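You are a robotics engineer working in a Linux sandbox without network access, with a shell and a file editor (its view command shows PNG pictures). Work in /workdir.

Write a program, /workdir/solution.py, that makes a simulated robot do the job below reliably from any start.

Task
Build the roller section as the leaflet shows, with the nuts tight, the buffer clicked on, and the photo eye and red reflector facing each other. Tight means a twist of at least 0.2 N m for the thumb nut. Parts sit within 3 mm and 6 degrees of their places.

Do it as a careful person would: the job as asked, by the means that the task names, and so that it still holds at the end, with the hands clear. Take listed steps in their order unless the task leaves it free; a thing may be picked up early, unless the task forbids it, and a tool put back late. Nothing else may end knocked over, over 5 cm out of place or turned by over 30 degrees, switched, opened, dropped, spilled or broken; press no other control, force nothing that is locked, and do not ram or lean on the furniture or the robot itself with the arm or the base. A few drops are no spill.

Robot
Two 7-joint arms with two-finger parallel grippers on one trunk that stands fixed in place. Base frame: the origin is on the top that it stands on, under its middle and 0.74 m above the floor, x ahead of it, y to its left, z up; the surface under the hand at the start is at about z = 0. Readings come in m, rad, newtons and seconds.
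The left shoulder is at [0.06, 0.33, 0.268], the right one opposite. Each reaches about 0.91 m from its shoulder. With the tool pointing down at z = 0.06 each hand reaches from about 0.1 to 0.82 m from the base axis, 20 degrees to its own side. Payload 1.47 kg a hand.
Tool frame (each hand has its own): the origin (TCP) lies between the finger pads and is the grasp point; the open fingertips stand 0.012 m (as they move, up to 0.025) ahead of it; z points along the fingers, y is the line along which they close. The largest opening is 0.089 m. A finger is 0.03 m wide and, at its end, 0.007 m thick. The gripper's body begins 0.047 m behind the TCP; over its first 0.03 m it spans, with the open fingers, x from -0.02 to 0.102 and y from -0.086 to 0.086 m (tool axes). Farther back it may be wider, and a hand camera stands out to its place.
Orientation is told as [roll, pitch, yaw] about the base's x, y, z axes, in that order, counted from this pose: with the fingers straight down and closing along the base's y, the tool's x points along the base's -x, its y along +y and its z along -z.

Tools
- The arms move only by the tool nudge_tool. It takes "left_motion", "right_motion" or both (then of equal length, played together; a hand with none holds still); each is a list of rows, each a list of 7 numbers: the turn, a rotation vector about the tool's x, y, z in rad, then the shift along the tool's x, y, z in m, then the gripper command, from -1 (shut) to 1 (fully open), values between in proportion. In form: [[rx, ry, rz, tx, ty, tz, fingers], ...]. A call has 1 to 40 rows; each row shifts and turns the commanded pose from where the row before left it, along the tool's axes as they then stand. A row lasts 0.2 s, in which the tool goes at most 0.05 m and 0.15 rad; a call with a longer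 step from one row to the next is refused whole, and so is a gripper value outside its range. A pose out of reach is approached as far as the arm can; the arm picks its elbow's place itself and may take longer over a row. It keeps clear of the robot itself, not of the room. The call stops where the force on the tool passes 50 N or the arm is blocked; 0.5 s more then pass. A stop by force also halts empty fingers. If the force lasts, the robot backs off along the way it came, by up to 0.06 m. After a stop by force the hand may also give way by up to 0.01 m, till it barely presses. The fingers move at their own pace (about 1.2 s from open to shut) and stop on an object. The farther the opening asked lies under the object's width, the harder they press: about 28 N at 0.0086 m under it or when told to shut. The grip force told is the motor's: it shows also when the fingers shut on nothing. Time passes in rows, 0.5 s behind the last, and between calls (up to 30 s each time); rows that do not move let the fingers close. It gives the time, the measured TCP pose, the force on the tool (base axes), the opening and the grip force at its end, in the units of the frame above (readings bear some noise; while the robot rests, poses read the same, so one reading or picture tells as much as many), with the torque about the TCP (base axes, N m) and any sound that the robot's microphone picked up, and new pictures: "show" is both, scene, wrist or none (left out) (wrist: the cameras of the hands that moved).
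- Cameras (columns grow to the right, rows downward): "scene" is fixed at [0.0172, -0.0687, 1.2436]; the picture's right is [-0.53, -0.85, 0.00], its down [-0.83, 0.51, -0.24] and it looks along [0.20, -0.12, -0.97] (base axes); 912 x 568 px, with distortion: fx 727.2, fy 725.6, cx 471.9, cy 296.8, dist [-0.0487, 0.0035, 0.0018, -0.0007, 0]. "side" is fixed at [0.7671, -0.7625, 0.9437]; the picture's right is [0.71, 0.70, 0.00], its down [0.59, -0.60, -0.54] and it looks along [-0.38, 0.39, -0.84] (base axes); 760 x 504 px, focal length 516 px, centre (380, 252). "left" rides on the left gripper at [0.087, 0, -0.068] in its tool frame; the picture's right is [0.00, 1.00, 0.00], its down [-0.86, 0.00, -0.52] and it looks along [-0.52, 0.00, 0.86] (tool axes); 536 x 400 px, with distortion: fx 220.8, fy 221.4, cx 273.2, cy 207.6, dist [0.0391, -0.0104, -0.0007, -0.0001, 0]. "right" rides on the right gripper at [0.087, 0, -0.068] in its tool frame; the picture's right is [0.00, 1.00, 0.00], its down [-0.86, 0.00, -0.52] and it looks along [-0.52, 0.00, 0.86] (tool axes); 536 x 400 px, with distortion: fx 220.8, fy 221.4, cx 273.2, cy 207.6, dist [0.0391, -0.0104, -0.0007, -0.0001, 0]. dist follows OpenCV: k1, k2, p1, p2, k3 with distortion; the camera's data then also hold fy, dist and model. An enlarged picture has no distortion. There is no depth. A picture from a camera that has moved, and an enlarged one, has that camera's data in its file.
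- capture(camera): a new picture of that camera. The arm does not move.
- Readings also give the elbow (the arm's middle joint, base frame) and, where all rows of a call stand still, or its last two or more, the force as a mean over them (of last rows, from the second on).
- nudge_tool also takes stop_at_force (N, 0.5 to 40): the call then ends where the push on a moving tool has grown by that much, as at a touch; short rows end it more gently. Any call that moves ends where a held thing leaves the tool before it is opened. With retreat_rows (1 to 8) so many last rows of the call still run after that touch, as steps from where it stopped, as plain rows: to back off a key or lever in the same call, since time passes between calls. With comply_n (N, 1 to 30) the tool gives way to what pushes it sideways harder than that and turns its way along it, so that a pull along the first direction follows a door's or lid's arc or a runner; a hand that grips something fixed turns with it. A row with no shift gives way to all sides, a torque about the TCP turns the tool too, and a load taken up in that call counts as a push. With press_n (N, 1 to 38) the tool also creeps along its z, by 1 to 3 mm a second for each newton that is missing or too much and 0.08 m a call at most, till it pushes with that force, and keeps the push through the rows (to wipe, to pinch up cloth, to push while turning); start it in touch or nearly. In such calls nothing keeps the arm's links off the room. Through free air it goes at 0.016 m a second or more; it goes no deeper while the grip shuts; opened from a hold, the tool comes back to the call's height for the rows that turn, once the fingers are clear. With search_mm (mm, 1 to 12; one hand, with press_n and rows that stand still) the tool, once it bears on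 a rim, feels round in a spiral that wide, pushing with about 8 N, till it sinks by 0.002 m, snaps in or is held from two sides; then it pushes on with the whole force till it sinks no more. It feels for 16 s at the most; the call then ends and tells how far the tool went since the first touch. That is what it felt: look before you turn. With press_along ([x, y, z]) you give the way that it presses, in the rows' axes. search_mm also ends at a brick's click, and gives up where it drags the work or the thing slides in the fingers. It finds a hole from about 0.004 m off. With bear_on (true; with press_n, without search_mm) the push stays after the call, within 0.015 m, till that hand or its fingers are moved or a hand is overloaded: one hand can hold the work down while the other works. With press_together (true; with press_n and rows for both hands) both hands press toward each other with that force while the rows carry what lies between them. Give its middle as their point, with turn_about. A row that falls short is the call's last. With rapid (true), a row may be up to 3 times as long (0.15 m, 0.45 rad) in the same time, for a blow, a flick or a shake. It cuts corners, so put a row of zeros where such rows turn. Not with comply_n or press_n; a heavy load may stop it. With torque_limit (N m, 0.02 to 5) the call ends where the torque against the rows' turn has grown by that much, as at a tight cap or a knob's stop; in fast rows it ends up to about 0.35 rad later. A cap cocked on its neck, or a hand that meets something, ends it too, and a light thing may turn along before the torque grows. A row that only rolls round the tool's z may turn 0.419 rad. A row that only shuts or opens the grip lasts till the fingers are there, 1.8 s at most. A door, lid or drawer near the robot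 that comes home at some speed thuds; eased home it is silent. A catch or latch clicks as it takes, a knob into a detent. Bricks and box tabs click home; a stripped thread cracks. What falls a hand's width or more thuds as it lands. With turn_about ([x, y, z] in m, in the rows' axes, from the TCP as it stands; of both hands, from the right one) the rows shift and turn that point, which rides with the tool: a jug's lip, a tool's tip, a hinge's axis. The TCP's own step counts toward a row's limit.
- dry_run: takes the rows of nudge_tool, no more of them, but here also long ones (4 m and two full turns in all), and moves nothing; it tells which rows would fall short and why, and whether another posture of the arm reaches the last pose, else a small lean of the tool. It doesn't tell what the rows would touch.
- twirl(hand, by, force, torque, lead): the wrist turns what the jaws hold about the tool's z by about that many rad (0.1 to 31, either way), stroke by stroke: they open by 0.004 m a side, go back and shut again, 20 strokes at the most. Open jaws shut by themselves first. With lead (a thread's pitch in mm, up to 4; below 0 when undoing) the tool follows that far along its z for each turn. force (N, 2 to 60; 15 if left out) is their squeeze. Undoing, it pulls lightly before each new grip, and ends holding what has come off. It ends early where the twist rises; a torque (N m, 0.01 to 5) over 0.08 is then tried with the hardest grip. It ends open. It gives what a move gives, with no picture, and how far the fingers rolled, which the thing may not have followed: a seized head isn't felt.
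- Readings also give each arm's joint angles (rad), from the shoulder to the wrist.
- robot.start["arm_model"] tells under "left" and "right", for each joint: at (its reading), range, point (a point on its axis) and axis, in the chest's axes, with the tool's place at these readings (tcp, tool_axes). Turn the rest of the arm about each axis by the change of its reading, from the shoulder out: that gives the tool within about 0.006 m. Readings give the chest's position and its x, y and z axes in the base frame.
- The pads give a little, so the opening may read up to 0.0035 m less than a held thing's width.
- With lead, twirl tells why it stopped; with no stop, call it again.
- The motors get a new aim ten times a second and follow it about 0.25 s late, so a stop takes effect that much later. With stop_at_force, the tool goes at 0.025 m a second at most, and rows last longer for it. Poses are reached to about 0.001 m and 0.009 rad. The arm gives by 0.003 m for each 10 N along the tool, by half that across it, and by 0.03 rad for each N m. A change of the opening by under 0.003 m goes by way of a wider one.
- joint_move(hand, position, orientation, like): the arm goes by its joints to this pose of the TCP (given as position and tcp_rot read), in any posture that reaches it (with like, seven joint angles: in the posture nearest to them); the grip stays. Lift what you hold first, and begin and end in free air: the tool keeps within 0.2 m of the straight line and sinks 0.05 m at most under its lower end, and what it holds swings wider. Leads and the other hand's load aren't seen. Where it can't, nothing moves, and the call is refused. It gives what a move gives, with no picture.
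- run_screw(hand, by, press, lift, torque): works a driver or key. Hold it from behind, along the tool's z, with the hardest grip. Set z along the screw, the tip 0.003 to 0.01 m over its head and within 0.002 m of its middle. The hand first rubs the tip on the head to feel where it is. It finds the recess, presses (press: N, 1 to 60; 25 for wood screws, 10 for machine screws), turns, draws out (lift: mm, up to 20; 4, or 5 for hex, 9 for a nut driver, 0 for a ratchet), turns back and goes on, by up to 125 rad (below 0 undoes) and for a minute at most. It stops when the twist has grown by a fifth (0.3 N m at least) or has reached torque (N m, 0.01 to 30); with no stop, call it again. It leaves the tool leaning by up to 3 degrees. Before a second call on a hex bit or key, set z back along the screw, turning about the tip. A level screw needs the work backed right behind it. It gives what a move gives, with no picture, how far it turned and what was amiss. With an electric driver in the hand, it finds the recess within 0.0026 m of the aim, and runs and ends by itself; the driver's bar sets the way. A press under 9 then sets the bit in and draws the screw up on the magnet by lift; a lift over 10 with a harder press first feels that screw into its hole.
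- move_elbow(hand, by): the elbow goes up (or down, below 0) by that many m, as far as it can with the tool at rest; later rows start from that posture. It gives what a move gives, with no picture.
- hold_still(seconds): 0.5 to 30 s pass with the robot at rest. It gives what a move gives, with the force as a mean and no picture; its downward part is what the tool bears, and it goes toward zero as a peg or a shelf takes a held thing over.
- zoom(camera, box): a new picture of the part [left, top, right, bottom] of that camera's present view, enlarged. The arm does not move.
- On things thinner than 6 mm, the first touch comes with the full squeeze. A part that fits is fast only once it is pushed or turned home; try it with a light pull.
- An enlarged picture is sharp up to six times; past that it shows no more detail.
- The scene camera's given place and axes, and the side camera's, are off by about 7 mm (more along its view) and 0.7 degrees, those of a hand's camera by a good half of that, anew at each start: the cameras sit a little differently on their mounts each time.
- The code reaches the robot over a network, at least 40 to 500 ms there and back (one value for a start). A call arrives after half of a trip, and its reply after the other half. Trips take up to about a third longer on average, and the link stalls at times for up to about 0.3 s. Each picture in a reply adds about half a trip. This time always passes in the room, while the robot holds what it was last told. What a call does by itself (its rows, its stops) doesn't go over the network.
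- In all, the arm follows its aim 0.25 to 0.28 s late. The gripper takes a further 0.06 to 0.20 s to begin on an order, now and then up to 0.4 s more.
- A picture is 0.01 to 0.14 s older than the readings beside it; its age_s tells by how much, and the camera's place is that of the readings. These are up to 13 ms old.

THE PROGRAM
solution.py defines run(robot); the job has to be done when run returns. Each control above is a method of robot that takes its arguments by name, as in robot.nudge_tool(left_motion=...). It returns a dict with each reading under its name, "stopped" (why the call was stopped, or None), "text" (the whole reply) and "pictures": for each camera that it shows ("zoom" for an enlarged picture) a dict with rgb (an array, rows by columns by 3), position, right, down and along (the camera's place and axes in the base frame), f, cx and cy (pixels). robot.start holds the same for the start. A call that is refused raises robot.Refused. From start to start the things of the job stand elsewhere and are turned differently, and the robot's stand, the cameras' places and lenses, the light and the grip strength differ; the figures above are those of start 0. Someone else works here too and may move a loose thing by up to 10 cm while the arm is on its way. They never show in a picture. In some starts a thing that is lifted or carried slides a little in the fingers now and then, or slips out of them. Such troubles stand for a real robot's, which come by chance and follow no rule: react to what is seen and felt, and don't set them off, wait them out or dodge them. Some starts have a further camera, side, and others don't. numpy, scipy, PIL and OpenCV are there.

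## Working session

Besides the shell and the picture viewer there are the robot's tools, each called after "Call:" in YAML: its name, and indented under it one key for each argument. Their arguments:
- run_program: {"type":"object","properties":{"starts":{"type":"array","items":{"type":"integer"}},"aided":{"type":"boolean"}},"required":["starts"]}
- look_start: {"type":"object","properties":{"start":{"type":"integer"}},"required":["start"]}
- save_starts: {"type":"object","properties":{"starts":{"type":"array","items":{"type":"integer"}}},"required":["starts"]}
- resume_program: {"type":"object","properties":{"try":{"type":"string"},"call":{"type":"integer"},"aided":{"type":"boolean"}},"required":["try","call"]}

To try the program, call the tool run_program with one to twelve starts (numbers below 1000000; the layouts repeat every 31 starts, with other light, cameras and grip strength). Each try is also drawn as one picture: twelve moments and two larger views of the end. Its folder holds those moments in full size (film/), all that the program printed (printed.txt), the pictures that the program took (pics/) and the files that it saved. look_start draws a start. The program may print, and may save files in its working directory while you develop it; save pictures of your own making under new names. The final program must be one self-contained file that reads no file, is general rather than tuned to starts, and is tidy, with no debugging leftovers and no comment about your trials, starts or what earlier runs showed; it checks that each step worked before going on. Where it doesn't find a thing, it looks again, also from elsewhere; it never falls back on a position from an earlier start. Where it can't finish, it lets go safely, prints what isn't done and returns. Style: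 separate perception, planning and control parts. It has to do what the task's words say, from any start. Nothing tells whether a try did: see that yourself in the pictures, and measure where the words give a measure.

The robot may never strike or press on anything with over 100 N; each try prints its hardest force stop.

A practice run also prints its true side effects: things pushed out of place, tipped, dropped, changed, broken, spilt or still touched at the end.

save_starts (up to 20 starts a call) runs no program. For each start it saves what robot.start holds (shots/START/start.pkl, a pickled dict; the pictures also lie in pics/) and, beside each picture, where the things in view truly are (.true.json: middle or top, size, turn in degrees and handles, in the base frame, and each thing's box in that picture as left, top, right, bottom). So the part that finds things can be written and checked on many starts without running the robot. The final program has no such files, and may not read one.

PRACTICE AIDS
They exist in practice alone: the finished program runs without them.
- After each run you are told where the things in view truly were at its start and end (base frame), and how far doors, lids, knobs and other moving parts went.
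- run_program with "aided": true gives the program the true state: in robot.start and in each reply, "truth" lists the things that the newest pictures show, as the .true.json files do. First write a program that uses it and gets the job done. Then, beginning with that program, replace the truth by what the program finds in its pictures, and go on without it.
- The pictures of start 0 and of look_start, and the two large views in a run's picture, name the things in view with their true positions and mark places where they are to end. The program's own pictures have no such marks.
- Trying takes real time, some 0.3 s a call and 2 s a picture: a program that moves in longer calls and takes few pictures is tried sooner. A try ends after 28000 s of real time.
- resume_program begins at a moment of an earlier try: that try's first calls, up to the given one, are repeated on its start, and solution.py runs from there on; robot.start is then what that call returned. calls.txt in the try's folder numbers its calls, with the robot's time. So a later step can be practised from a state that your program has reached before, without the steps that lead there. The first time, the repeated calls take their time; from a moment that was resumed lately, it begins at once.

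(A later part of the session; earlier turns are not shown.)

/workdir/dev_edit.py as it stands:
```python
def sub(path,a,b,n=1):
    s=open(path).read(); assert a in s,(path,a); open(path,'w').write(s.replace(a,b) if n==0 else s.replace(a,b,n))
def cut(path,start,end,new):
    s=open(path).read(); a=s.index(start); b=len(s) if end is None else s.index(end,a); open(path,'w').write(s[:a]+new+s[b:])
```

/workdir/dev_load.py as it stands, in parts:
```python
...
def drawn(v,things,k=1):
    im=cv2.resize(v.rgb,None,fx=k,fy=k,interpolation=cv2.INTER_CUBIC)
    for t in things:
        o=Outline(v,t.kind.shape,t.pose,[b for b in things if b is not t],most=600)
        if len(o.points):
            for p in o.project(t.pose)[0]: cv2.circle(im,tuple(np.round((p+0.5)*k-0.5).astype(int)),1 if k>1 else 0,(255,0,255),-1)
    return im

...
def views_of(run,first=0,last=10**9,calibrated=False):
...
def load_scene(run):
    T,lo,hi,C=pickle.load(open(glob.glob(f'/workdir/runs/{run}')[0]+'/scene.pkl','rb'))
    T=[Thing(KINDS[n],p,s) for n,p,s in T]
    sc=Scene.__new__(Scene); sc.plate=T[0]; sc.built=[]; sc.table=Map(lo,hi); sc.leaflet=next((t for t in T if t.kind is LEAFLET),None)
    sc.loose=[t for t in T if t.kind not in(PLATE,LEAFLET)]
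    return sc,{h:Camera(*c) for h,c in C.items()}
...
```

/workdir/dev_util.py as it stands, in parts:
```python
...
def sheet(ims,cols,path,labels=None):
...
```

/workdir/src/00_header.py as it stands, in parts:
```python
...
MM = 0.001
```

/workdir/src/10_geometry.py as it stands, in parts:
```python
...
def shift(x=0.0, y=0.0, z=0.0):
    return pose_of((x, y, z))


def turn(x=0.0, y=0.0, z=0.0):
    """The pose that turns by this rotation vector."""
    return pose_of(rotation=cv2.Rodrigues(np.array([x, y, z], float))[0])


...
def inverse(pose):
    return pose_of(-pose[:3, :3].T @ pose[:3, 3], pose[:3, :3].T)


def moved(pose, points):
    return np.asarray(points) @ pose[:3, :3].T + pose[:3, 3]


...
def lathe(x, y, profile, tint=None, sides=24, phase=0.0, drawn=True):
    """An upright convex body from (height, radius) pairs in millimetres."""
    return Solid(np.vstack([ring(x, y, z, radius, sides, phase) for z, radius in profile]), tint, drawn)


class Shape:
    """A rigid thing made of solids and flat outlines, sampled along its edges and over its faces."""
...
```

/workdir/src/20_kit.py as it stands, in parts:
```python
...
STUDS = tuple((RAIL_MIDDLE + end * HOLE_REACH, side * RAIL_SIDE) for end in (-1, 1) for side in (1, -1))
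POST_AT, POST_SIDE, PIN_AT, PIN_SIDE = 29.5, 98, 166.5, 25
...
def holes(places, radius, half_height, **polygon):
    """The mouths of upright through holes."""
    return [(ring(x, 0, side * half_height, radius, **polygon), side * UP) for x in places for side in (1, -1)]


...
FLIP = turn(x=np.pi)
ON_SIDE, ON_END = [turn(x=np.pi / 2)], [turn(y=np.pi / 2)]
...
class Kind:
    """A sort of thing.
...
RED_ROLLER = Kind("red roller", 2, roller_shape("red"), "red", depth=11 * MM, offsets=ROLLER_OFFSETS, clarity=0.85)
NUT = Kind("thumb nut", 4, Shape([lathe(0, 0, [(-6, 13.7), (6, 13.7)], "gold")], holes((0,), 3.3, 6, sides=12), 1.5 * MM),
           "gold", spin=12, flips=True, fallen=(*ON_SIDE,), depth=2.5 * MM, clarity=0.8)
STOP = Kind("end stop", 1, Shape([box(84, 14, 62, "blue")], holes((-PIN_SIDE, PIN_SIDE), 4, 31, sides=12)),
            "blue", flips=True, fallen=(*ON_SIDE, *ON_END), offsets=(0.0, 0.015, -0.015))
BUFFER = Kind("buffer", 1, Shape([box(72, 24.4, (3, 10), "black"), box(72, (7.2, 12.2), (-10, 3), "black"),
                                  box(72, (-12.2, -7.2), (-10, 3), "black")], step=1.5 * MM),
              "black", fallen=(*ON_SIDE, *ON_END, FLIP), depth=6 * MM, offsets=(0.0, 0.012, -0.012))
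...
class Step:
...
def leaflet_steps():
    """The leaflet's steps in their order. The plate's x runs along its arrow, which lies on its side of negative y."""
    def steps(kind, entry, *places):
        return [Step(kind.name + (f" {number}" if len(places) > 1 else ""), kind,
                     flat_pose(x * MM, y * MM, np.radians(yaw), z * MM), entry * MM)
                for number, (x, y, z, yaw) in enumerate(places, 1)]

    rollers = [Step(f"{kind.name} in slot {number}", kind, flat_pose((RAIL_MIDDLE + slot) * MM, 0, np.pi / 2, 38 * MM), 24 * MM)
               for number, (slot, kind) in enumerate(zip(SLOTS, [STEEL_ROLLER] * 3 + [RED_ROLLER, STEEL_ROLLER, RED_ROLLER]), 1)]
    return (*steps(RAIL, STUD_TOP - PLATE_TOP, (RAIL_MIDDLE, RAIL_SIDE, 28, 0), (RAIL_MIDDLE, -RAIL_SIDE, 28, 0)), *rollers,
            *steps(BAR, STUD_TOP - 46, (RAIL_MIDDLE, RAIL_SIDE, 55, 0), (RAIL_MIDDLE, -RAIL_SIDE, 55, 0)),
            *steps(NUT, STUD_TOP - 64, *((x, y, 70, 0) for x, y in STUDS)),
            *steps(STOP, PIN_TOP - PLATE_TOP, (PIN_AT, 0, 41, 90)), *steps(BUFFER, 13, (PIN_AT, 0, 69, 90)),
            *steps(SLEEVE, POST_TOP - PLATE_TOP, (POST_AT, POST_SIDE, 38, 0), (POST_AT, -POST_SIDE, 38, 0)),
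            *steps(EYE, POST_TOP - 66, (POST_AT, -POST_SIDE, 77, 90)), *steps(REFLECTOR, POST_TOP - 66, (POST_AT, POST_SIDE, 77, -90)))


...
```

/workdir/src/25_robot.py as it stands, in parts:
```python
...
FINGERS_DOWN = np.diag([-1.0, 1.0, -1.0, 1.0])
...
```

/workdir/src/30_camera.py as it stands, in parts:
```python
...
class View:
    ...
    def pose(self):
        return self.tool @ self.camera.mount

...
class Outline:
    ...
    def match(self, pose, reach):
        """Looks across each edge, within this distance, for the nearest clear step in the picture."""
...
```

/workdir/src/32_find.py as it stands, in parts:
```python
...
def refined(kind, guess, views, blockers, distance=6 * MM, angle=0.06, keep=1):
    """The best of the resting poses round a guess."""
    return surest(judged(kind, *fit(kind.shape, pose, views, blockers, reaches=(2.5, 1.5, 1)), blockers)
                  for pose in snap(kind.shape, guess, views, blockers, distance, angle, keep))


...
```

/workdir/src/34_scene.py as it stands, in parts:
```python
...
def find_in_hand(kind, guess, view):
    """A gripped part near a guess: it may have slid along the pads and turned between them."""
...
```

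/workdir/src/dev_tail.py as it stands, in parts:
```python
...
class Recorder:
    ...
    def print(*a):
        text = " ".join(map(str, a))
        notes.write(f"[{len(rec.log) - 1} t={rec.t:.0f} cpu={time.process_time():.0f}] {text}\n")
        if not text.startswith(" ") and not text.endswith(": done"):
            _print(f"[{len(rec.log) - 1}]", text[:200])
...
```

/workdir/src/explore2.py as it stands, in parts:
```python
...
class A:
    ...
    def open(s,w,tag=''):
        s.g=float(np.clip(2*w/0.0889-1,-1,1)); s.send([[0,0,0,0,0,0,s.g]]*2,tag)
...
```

```bash
cd /workdir; mkdir -p backup; cp -r src backup/src_016; grep -n "def colour_support" -A32 src/30_camera.py src/32_find.py | cut -d- -f3- | head -45; cat > /tmp/e.py <<'EOF'
exec(open('/workdir/dev_edit.py').read())
k='src/20_kit.py'
cut(k,'NUT = Kind(','STOP = Kind(','''NUT = Kind("thumb nut", 4, Shape([lathe(0, 0, [(-2, 12.8), (8, 12.8)], "gold"), lathe(0, 0, [(-8, 7.75), (-2, 7.75)], "gold")],
                                 holes((0,), 3.3, 8, sides=12), 1.5 * MM),
           "gold", spin=12, fallen=(*ON_SIDE, FLIP, turn(x=0.87)), depth=4.5 * MM, clarity=0.8)
''')
sub(k,'*((x, y, 70, 0) for x, y in STUDS)','*((x, y, 72, 0) for x, y in STUDS)')
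sub(k,'*steps(BUFFER, 13, (PIN_AT, 0, 69, 90))','*steps(BUFFER, 12, (PIN_AT, 0, 70.2, 90))')
EOF
python3 /tmp/e.py; cat > /tmp/a.py <<'EOF'
exec(open('/workdir/dev_load.py').read())
import re
ims=[]
for run in ['016_start9','016_start5','016_start7','016_start10','016_start11']:
    cams,V=views_of(run,calibrated=True); V={v.n:v for v in V}
    sc,_=load_scene(run)
    for l in open(f'runs/{run}/notes.txt'):
        m=re.match(r'\[(\d+).*\]   (in hand|near) thumb nut',l)
        if not m: continue
        v=V[int(m[1])]
        if m[2]=='in hand':
            g=v.tool@shift(z=0.0284-0.008)@FINGERS_DOWN
            f=find_in_hand(NUT,g,v); print(run,v.n,'hand',round(f.score,2),(moved(inverse(v.tool),f.pose[:3,3])-moved(inverse(v.tool),g[:3,3]))*1e3)
        else:
            g=shift(*v.tool[:2,3],0.008); f=refined(NUT,g,[v],[],8*MM,0)
            print(run,v.n,'near',round(f.score,2),moved(inverse(v.tool),f.pose[:3,3])[:2]*1e3)
        ims.append(drawn(v,[f],1))
sheet(ims[:12],4,'/tmp/o.png')
EOF
./py /tmp/a.py
```

```text
src/32_find.py:27:def colour_support(shape, pose, views, blockers):
    """How well the faces that the views show have their colours."""
    found = {}
    for view in views:
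        eye = moved(inverse(pose), view.eye)
        chosen = np.flatnonzero(((unit(eye - shape.face_points) * shape.face_normals).sum(axis=1) > 0.5) & (shape.face_tints != ""))
        chosen = chosen[::max(1, len(chosen) // 200)]
        chosen = chosen[~shape.hides(shape.face_points[chosen], eye, -0.2 * MM)]
        chosen = chosen[view.sees(moved(pose, shape.face_points[chosen]), blockers)]
        for tint in set(shape.face_tints[chosen]):
            points = moved(pose, shape.face_points[chosen[shape.face_tints[chosen] == tint]])
            found.setdefault(tint, []).extend(sample(view.tint(tint), view.project(points)))
    if not found:
        return 0.0
    return float(np.average([np.mean(values) for values in found.values()], weights=[len(v) ** 0.5 for v in found.values()]))


def edge_support(pose, lines):
    """The share of the outlines that lies on edges; the views that show the most and the clearest count the most."""
    if not lines:
        return 0.0
    supports = np.array([line.support(pose) for line in lines])
    return float(np.average(supports, weights=np.array([line.share for line in lines]) ** 2 * (supports + 0.2)))


def judged(kind, pose, lines, blockers):
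    """The thing in this pose, scored from 0 to 1 by its edges, its colours and how much of it is seen."""
    colours = colour_support(kind.shape, pose, [line.view for line in lines], blockers) if kind.tint else 1.0
    seen = sum(line.share for line in lines) / kind.enough
    return Thing(kind, pose, edge_support(pose, lines) / kind.clarity * min(1.0, colours / 0.75) * min(1.0, seen))


def surest(things):
016_start9 142 near 0.95 [ 2.11 -1.28]
016_start9 148 hand 0.9 [ 5.62 -0.14 -2.82]
016_start5 179 near 0.94 [-0.09  0.39]
016_start5 185 hand 0.89 [ 4.13  0.45 -2.44]
016_start7 175 near 0.98 [-0.63 -2.41]
016_start7 181 hand 0.97 [ 1.05  0.05 -3.89]
016_start7 201 near 0.98 [8.32 0.8 ]
016_start7 208 hand 1.0 [ 4.7   0.04 -3.96]
016_start7 230 near 0.97 [4.93 1.97]
016_start7 238 hand 1.14 [ 6.18  0.14 -2.1 ]
016_start10 169 near 0.9 [-0.73  2.13]
016_start10 175 hand 0.87 [ 4.9   0.1  -3.45]
016_start11 151 near 0.93 [-0.28  0.39]
016_start11 157 hand 0.9 [ 2.   -0.06 -2.81]
016_start11 176 near 0.93 [ 2.09 -0.62]
016_start11 182 hand 1.06 [ 6.71  0.02 -5.16]
```

View /tmp/o.png

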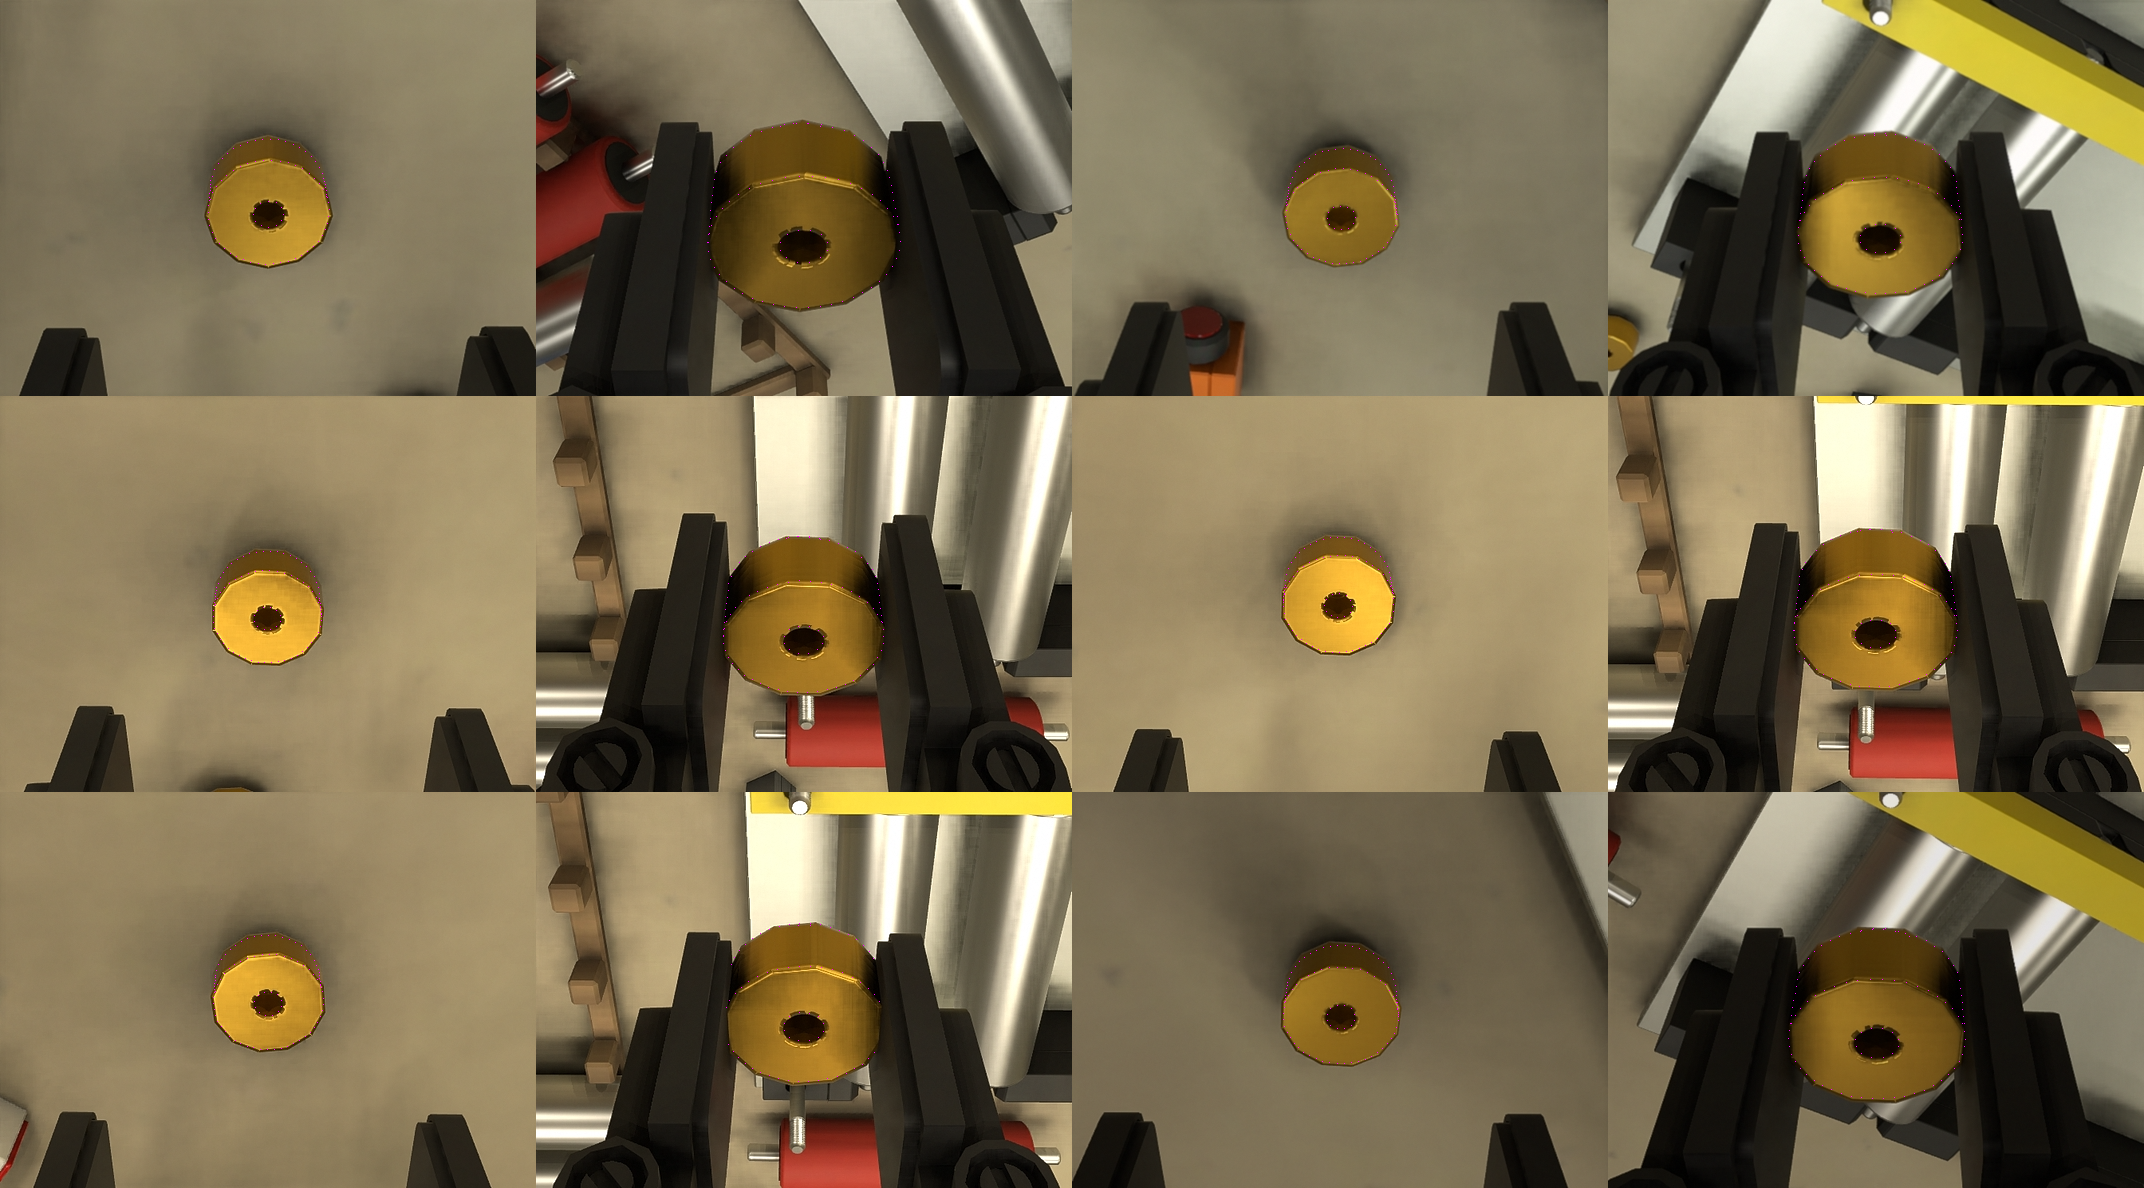

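```bash
cd /workdir && wc -l src/*.py && cat src/00_header.py src/10_geometry.py src/20_kit.py
```

```text
    18 src/00_header.py
   180 src/10_geometry.py
   172 src/20_kit.py
    52 src/25_robot.py
   241 src/30_camera.py
   312 src/32_find.py
   103 src/34_scene.py
   321 src/40_plan.py
   166 src/50_arm.py
   387 src/60_build.py
    67 src/dev_tail.py
    68 src/explore2.py
    36 src/explore_base.py
  2123 total
"""Builds the roller section of the leaflet with two arms.

The file has five parts: geometry, the kit (what the leaflet shows), perception, planning and control.
Lengths are in metres and angles in radians; a pose is a 4 x 4 matrix in the robot's base frame.
"""
import itertools
from dataclasses import dataclass, field
from functools import cached_property, lru_cache

import cv2
import numpy as np
from scipy.ndimage import maximum_filter
from scipy.spatial import ConvexHull
from scipy.spatial.transform import Rotation

HANDS = ("left", "right")
MM = 0.001


# ======================================================================================================================
# Geometry
# ======================================================================================================================

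def pose_of(position=(0.0, 0.0, 0.0), rotation=None):
    pose = np.eye(4)
    pose[:3, 3] = position
    if rotation is not None:
        pose[:3, :3] = rotation
    return pose


def shift(x=0.0, y=0.0, z=0.0):
    return pose_of((x, y, z))


def turn(x=0.0, y=0.0, z=0.0):
    """The pose that turns by this rotation vector."""
    return pose_of(rotation=cv2.Rodrigues(np.array([x, y, z], float))[0])


def flat_pose(x, y, yaw, z=0.0):
    return shift(x, y, z) @ turn(z=yaw)


def twist(values):
    """The pose for three shifts and a rotation vector."""
    return shift(*values[:3]) @ turn(*values[3:6])


def inverse(pose):
    return pose_of(-pose[:3, :3].T @ pose[:3, 3], pose[:3, :3].T)


def moved(pose, points):
    return np.asarray(points) @ pose[:3, :3].T + pose[:3, 3]


def rotation_vector(pose):
    return Rotation.from_matrix(pose[:3, :3]).as_rotvec()


def gap(a, b):
    """Distance and angle between two poses."""
    return float(np.linalg.norm(a[:3, 3] - b[:3, 3])), float(np.linalg.norm(rotation_vector(inverse(a) @ b)))


def yaw_of(pose):
    return float(np.arctan2(pose[1, 0], pose[0, 0]))


def wrapped(angle, period=2 * np.pi):
    return (angle + period / 2) % period - period / 2


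def unit(vectors):
    return vectors / np.maximum(np.linalg.norm(vectors, axis=-1, keepdims=True), 1e-12)


def between(a, b, share):
    """The pose that lies this share of the straight way from a to b."""
    return pose_of(a[:3, 3] + share * (b[:3, 3] - a[:3, 3]), (a @ turn(*share * rotation_vector(inverse(a) @ b)))[:3, :3])


def spaced(a, b, step):
    """Evenly spaced points between a and b, without the ends."""
    count = max(1, round(np.linalg.norm(b - a) / step))
    return a + (np.arange(count)[:, None] + 0.5) / count * (b - a)


class Solid:
    """A convex body. Its tint names the colour it shows; a body that is not drawn gives no edges to look for."""

    def __init__(self, points, tint=None, drawn=True):
        self.points, self.tint, self.drawn = np.asarray(points, float), tint, drawn
        self.hull = ConvexHull(self.points)
        self.planes = self.hull.equations[np.unique(self.hull.equations.round(6), axis=0, return_index=True)[1]]

    def placed(self, pose):
        return Solid(moved(pose, self.points), self.tint, self.drawn)

    def edges(self):
        """Each edge's two ends and the normals of the two faces that meet there."""
        hull = self.hull
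        for face, neighbours in enumerate(hull.neighbors):
            for corner, other in enumerate(neighbours):
                first, second = hull.equations[face, :3], hull.equations[other, :3]
                if other > face and first @ second < 0.9999:
                    a, b = self.points[np.delete(hull.simplices[face], corner)]
                    yield a, b, first, second


def box(xs, ys, zs, tint=None, drawn=True):
    """A box from three ranges in millimetres; a single number is a width about zero."""
    ranges = [(-r / 2, r / 2) if np.isscalar(r) else r for r in (xs, ys, zs)]
    return Solid(np.array(list(itertools.product(*ranges))) * MM, tint, drawn)


def ring(x, y, z, radius, sides=24, phase=0.0):
    """The corners of a level polygon, from millimetres."""
    angles = phase + np.arange(sides) * 2 * np.pi / sides
    return np.column_stack([x + radius * np.cos(angles), y + radius * np.sin(angles), np.full(sides, z)]) * MM


def lathe(x, y, profile, tint=None, sides=24, phase=0.0, drawn=True):
    """An upright convex body from (height, radius) pairs in millimetres."""
    return Solid(np.vstack([ring(x, y, z, radius, sides, phase) for z, radius in profile]), tint, drawn)


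class Shape:
    """A rigid thing made of solids and flat outlines, sampled along its edges and over its faces."""

    def __init__(self, solids, outlines=(), step=2 * MM):
        self.solids = list(solids)
        self.planes = np.vstack([solid.planes for solid in self.solids])
        self.first_planes = np.cumsum([0] + [len(solid.planes) for solid in self.solids[:-1]])
        self.corners = np.vstack([solid.points for solid in self.solids])
        self.low, self.high = self.corners.min(axis=0), self.corners.max(axis=0)
        self.middle, self.radius = (self.low + self.high) / 2, np.linalg.norm(self.high - self.low) / 2
        self._sample_edges(outlines, step)
        self._sample_faces(step)

    def _sample_edges(self, outlines, step):
        lines = [edge for solid in self.solids if solid.drawn for edge in solid.edges()]
        for corners, normal in outlines:
            lines += [(a, b, normal, normal) for a, b in zip(corners, np.roll(corners, -1, axis=0))]
        rows = [np.concatenate([point, unit(b - a), first, second])
                for a, b, first, second in lines for point in spaced(a, b, step)]
        rows = np.array(rows).reshape(-1, 12)
        points, _, first, second = np.split(rows, 4, axis=1)
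        outside = self.distance(points + 0.1 * MM * (first + second)) > 0
        across = 0.1 * MM * (first - second)
        seam = outside & (np.minimum(self.distance(points + across), self.distance(points - across)) < -0.01 * MM)
        buried = self.distance(points) < -0.1 * MM
        self.edge_points, self.tangents, self.first, self.second = np.split(rows[~seam & ~buried], 4, axis=1)
        bend = (self.first * self.second).sum(axis=1)
        self.sharp = (bend < 0.6) | (bend > 0.9999)
        self.edge_weights = np.ones(len(self.sharp))

    def _sample_faces(self, step):
        random = np.random.default_rng(0)
        points, normals, tints = [], [], []
        for solid in self.solids:
            triangles = solid.points[solid.hull.simplices]
            areas = np.linalg.norm(np.cross(triangles[:, 1] - triangles[:, 0], triangles[:, 2] - triangles[:, 0]), axis=1)
            count = int(np.clip(areas.sum() / (2 * step) ** 2, 12, 600))
            chosen = random.choice(len(areas), count, p=areas / areas.sum())
            points.append(np.einsum("nk,nkd->nd", random.dirichlet([1, 1, 1], count), triangles[chosen]))
            normals.append(solid.hull.equations[chosen, :3])
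            tints += [solid.tint or ""] * count
        self.face_points, self.face_normals, self.face_tints = np.vstack(points), np.vstack(normals), np.array(tints)

    @cached_property
    def skin(self):
        """Points spread over the whole surface."""
        points = np.vstack([self.corners, self.edge_points, self.face_points])
        return points[np.unique(np.round(points / (3 * MM)), axis=0, return_index=True)[1]]

    def _heights(self, points):
        return points @ self.planes[:, :3].T + self.planes[:, 3]

    def distance(self, points):
        """A lower bound of the points' distance, below zero inside."""
        return np.maximum.reduceat(self._heights(points), self.first_planes, axis=1).min(axis=1)

    def hides(self, points, eye, margin):
        """Which points lie behind this shape, grown by the margin, as seen from the eye."""
        sight = points - eye
        along = np.clip((sight @ (self.middle - eye)) / (sight * sight).sum(axis=1), 0.0, 1.0)
        near = np.linalg.norm(eye + along[:, None] * sight - self.middle, axis=1) < self.radius + abs(margin)
        hidden = np.zeros(len(points), bool)
        if near.any():
            at_point = self._heights(points[near]) - margin
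            rate = self._heights(eye) - margin - at_point
            crossing = -at_point / np.where(np.abs(rate) < 1e-12, 1e-12, rate)
            enter = np.maximum.reduceat(np.where(rate < 0, crossing, 0.0), self.first_planes, axis=1)
            leave = np.minimum.reduceat(np.where(rate >= 0, crossing, 1.0), self.first_planes, axis=1)
            hidden[near] = (np.maximum(enter, 0.0) < np.minimum(leave, 1.0)).any(axis=1)
        return hidden

# ======================================================================================================================
# The kit: shapes in millimetres, and the places that the leaflet gives them
# ======================================================================================================================

UP = np.array([0.0, 0.0, 1.0])
PLATE_TOP, STUD_TOP, PIN_TOP, POST_TOP = 10, 77, 41, 91
RAIL_MIDDLE, RAIL_SIDE, HOLE_REACH = -16.5, 70, 145
SLOTS = tuple(46 * (k - 2.5) for k in range(6))
STUDS = tuple((RAIL_MIDDLE + end * HOLE_REACH, side * RAIL_SIDE) for end in (-1, 1) for side in (1, -1))
POST_AT, POST_SIDE, PIN_AT, PIN_SIDE = 29.5, 98, 166.5, 25
ARROW = np.array([(-137, -99.5), (-47, -99.5), (-47, -107), (-17, -96.5), (-47, -86), (-47, -93.5), (-137, -93.5)]) * MM
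ARROW_OUTLINE = [(np.array([(x, y, 10.3 * MM) for x, y in ARROW]), UP)]
SQUARE = dict(sides=4, phase=np.pi / 4)


def holes(places, radius, half_height, **polygon):
    """The mouths of upright through holes."""
    return [(ring(x, 0, side * half_height, radius, **polygon), side * UP) for x in places for side in (1, -1)]


def lying(solid):
    """An upright body laid along x."""
    return solid.placed(turn(y=np.pi / 2))


def plate_shape():
    solids = [box(362.4, 223.4, (0, PLATE_TOP), "plain"), box((-137, -25), (-99, -94), (PLATE_TOP, 10.2), "red", False)]
    solids += [lathe(x, y, [(PLATE_TOP, 3), (STUD_TOP - 1, 3), (STUD_TOP, 2)], sides=16) for x, y in STUDS]
    for side in (1, -1):
        solids.append(lathe(PIN_AT, side * PIN_SIDE, [(PLATE_TOP, 3), (PIN_TOP - 5, 3), (PIN_TOP, 1.5)], sides=16))
        solids.append(lathe(POST_AT, side * POST_SIDE, [(PLATE_TOP, 5.66), (POST_TOP - 5, 5.66), (POST_TOP, 2.8)], **SQUARE))
    return Shape(solids, ARROW_OUTLINE, step=4 * MM)


def rail_shape():
    solids = [box(316, 16, (-18, 5), "black")]
    walls = [(-158, 0)] + [(x + side * 4.5, side) for x in SLOTS for side in (-1, 1)] + [(158, 0)]
    for ends in zip(walls[::2], walls[1::2]):
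        corners = [(x + side * chamfer, y, z) for x, side in ends for z, chamfer in ((5, 0), (14, 0), (18, 2.6))
                   for y in (-8, 8)]
        solids.append(Solid(np.array(corners) * MM, "black"))
    return Shape(solids, holes((-HOLE_REACH, HOLE_REACH), 4, 18, sides=12), step=3 * MM)


def roller_shape(tint):
    """A steel roller's sides mirror the table, so they count for less than its ends and its axle."""
    shape = Shape([lying(lathe(0, 0, [(-59.5, 14.5), (-58, 16), (58, 16), (59.5, 14.5)], tint, sides=32)),
                   lying(lathe(0, 0, [(-60, 12.8), (60, 12.8)])),
                   lying(lathe(0, 0, [(-75.6, 3.3), (-74.9, 4), (74.9, 4), (75.6, 3.3)], sides=12))], step=2.5 * MM)
    if tint == "steel":
        shape.edge_weights[np.abs(shape.edge_points[:, 0]) < 57.9 * MM] = 0.25
    return shape


def socketed(*solids):
    """A part that goes onto a post. Its off-centre hole tells its heading, so the hole's edges count for more."""
    shape = Shape(solids, holes((0,), 6.5, 11, **SQUARE), 1.5 * MM)
    shape.edge_weights[np.abs(shape.edge_points[:, :2]).max(axis=1) < 5 * MM] = 4.0
    return shape


def rack_shape():
    solids = [box(290, (y - 6, y + 6), (0, 6), "wood") for y in (-40, 40)]
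    solids += [box((x - 4, x + 4), 68, (0, 6), "wood") for x in (-139, 139)]
    solids += [box((46.4 * k - 6, 46.4 * k + 6), (y - 6, y + 6), (6, 18), "wood") for k in range(-3, 4) for y in (-40, 40)]
    return Shape(solids, step=4 * MM)


BOARD = shift(z=3 * MM) @ turn(y=np.radians(-60))


def leaflet_shape():
    """The board leans back along x from its lower edge, over a flat foot."""
    return Shape([box((0, 300), 420, (-3, 0), "plain").placed(BOARD), box((0, 200), 420, (0, 3))], step=6 * MM)


def spins(count):
    return [turn(z=2 * np.pi * k / count) for k in range(count)]


FLIP = turn(x=np.pi)
ON_SIDE, ON_END = [turn(x=np.pi / 2)], [turn(y=np.pi / 2)]


@dataclass(frozen=True, eq=False)
class Kind:
    """A sort of thing.

    spin: how many turns about its upright axis look alike; flips: whether it is the same upside down;
    fallen: how else it can lie; depth: how far the fingertips reach past its middle; offsets: where along it
    it may be gripped; enough: the share of its outline that has to be in view to know it; clarity: how plainly its
    outline shows in a picture.
    """
    name: str
    count: int
    shape: Shape
    tint: str
    spin: int = 2
    flips: bool = False
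    fallen: tuple = ()
    depth: float = 0.0
    offsets: tuple = (0.0,)
    enough: float = 0.6
    clarity: float = 0.92


PLATE = Kind("bed plate", 1, plate_shape(), "plain", spin=1, enough=0.3)
LEAFLET = Kind("leaflet", 1, leaflet_shape(), "plain", spin=1, enough=0.2)
RACK = Kind("roller rack", 1, rack_shape(), "wood", enough=0.3, clarity=0.7)
LONG_OFFSETS, ROLLER_OFFSETS = (0.0, 0.023, -0.023, 0.046, -0.046), (0.0, 0.014, -0.014, 0.028, -0.028)
RAIL = Kind("side rail", 2, rail_shape(), "black", fallen=(*ON_SIDE, FLIP), depth=11 * MM, offsets=LONG_OFFSETS)
BAR = Kind("guide bar", 2, Shape([box(316, 16, 18, "yellow")], holes((-HOLE_REACH, HOLE_REACH), 4, 9, sides=12), 3 * MM),
           "yellow", flips=True, fallen=(*ON_SIDE,), depth=1 * MM, offsets=LONG_OFFSETS)
STEEL_ROLLER = Kind("steel roller", 4, roller_shape("steel"), "steel", depth=11 * MM, offsets=ROLLER_OFFSETS, clarity=0.75)
HIGHLIGHT = (box(120, 18, (-4, 16), "shiny"), box(152, 6, 8, "shiny"))
RED_ROLLER = Kind("red roller", 2, roller_shape("red"), "red", depth=11 * MM, offsets=ROLLER_OFFSETS, clarity=0.85)
NUT = Kind("thumb nut", 4, Shape([lathe(0, 0, [(-2, 12.8), (8, 12.8)], "gold"), lathe(0, 0, [(-8, 7.75), (-2, 7.75)], "gold")],
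                                 holes((0,), 3.3, 8, sides=12), 1.5 * MM),
           "gold", spin=12, fallen=(*ON_SIDE, FLIP, turn(x=0.87)), depth=4.5 * MM, clarity=0.8)
STOP = Kind("end stop", 1, Shape([box(84, 14, 62, "blue")], holes((-PIN_SIDE, PIN_SIDE), 4, 31, sides=12)),
            "blue", flips=True, fallen=(*ON_SIDE, *ON_END), offsets=(0.0, 0.015, -0.015))
BUFFER = Kind("buffer", 1, Shape([box(72, 24.4, (3, 10), "black"), box(72, (7.2, 12.2), (-10, 3), "black"),
                                  box(72, (-12.2, -7.2), (-10, 3), "black")], step=1.5 * MM),
              "black", fallen=(*ON_SIDE, *ON_END, FLIP), depth=6 * MM, offsets=(0.0, 0.012, -0.012))
SLEEVE = Kind("post sleeve", 2, Shape([box(19.6, 19.6, 56, "grey")], holes((0,), 6.5, 28, **SQUARE), 1.5 * MM),
              "grey", spin=4, flips=True, fallen=(*ON_SIDE,))
EYE = Kind("photo eye", 1, socketed(box((-9.6, 16.2), 21.8, 22, "orange"), lying(lathe(0, 0, [(16.2, 8), (24.4, 8)], "black"))),
           "orange", spin=1, flips=True, fallen=(*ON_SIDE, *ON_END, turn(y=-np.pi / 2)), depth=7 * MM)
REFLECTOR = Kind("reflector", 1, socketed(box((-9.6, 16), 29.8, 22, "white"), box((16, 18.4), 26, 18, "red")),
                 "white", spin=1, flips=True, fallen=(*ON_SIDE, *ON_END, turn(y=-np.pi / 2)), depth=7 * MM)
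ROLLERS = (RED_ROLLER, STEEL_ROLLER)
PARTS = (RAIL, BAR, *ROLLERS, STOP, BUFFER, EYE, REFLECTOR, SLEEVE, NUT)
RACK_LEVEL, SLOT_PITCH = 6 * MM, 46.2 * MM


@dataclass(frozen=True, eq=False)
class Step:
    """A part's place on the plate, and how far above that place it first meets what it goes onto."""
    name: str
    kind: Kind
    place: np.ndarray
    entry: float


def leaflet_steps():
    """The leaflet's steps in their order. The plate's x runs along its arrow, which lies on its side of negative y."""
    def steps(kind, entry, *places):
        return [Step(kind.name + (f" {number}" if len(places) > 1 else ""), kind,
                     flat_pose(x * MM, y * MM, np.radians(yaw), z * MM), entry * MM)
                for number, (x, y, z, yaw) in enumerate(places, 1)]

    rollers = [Step(f"{kind.name} in slot {number}", kind, flat_pose((RAIL_MIDDLE + slot) * MM, 0, np.pi / 2, 38 * MM), 24 * MM)
               for number, (slot, kind) in enumerate(zip(SLOTS, [STEEL_ROLLER] * 3 + [RED_ROLLER, STEEL_ROLLER, RED_ROLLER]), 1)]
    return (*steps(RAIL, STUD_TOP - PLATE_TOP, (RAIL_MIDDLE, RAIL_SIDE, 28, 0), (RAIL_MIDDLE, -RAIL_SIDE, 28, 0)), *rollers,
            *steps(BAR, STUD_TOP - 46, (RAIL_MIDDLE, RAIL_SIDE, 55, 0), (RAIL_MIDDLE, -RAIL_SIDE, 55, 0)),
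            *steps(NUT, STUD_TOP - 64, *((x, y, 72, 0) for x, y in STUDS)),
            *steps(STOP, PIN_TOP - PLATE_TOP, (PIN_AT, 0, 41, 90)), *steps(BUFFER, 12, (PIN_AT, 0, 70.2, 90)),
            *steps(SLEEVE, POST_TOP - PLATE_TOP, (POST_AT, POST_SIDE, 38, 0), (POST_AT, -POST_SIDE, 38, 0)),
            *steps(EYE, POST_TOP - 66, (POST_AT, -POST_SIDE, 77, 90)), *steps(REFLECTOR, POST_TOP - 66, (POST_AT, POST_SIDE, 77, -90)))


STEPS = leaflet_steps()


@lru_cache(maxsize=None)
def assembly_kind(steps):
    """The plate with these steps' parts on it, as one thing."""
    solids = PLATE.shape.solids + [solid.placed(step.place) for step in steps for solid in step.kind.shape.solids]
    return Kind("assembly", 1, Shape(solids, ARROW_OUTLINE, step=4 * MM), "", spin=1, enough=0.1)
```

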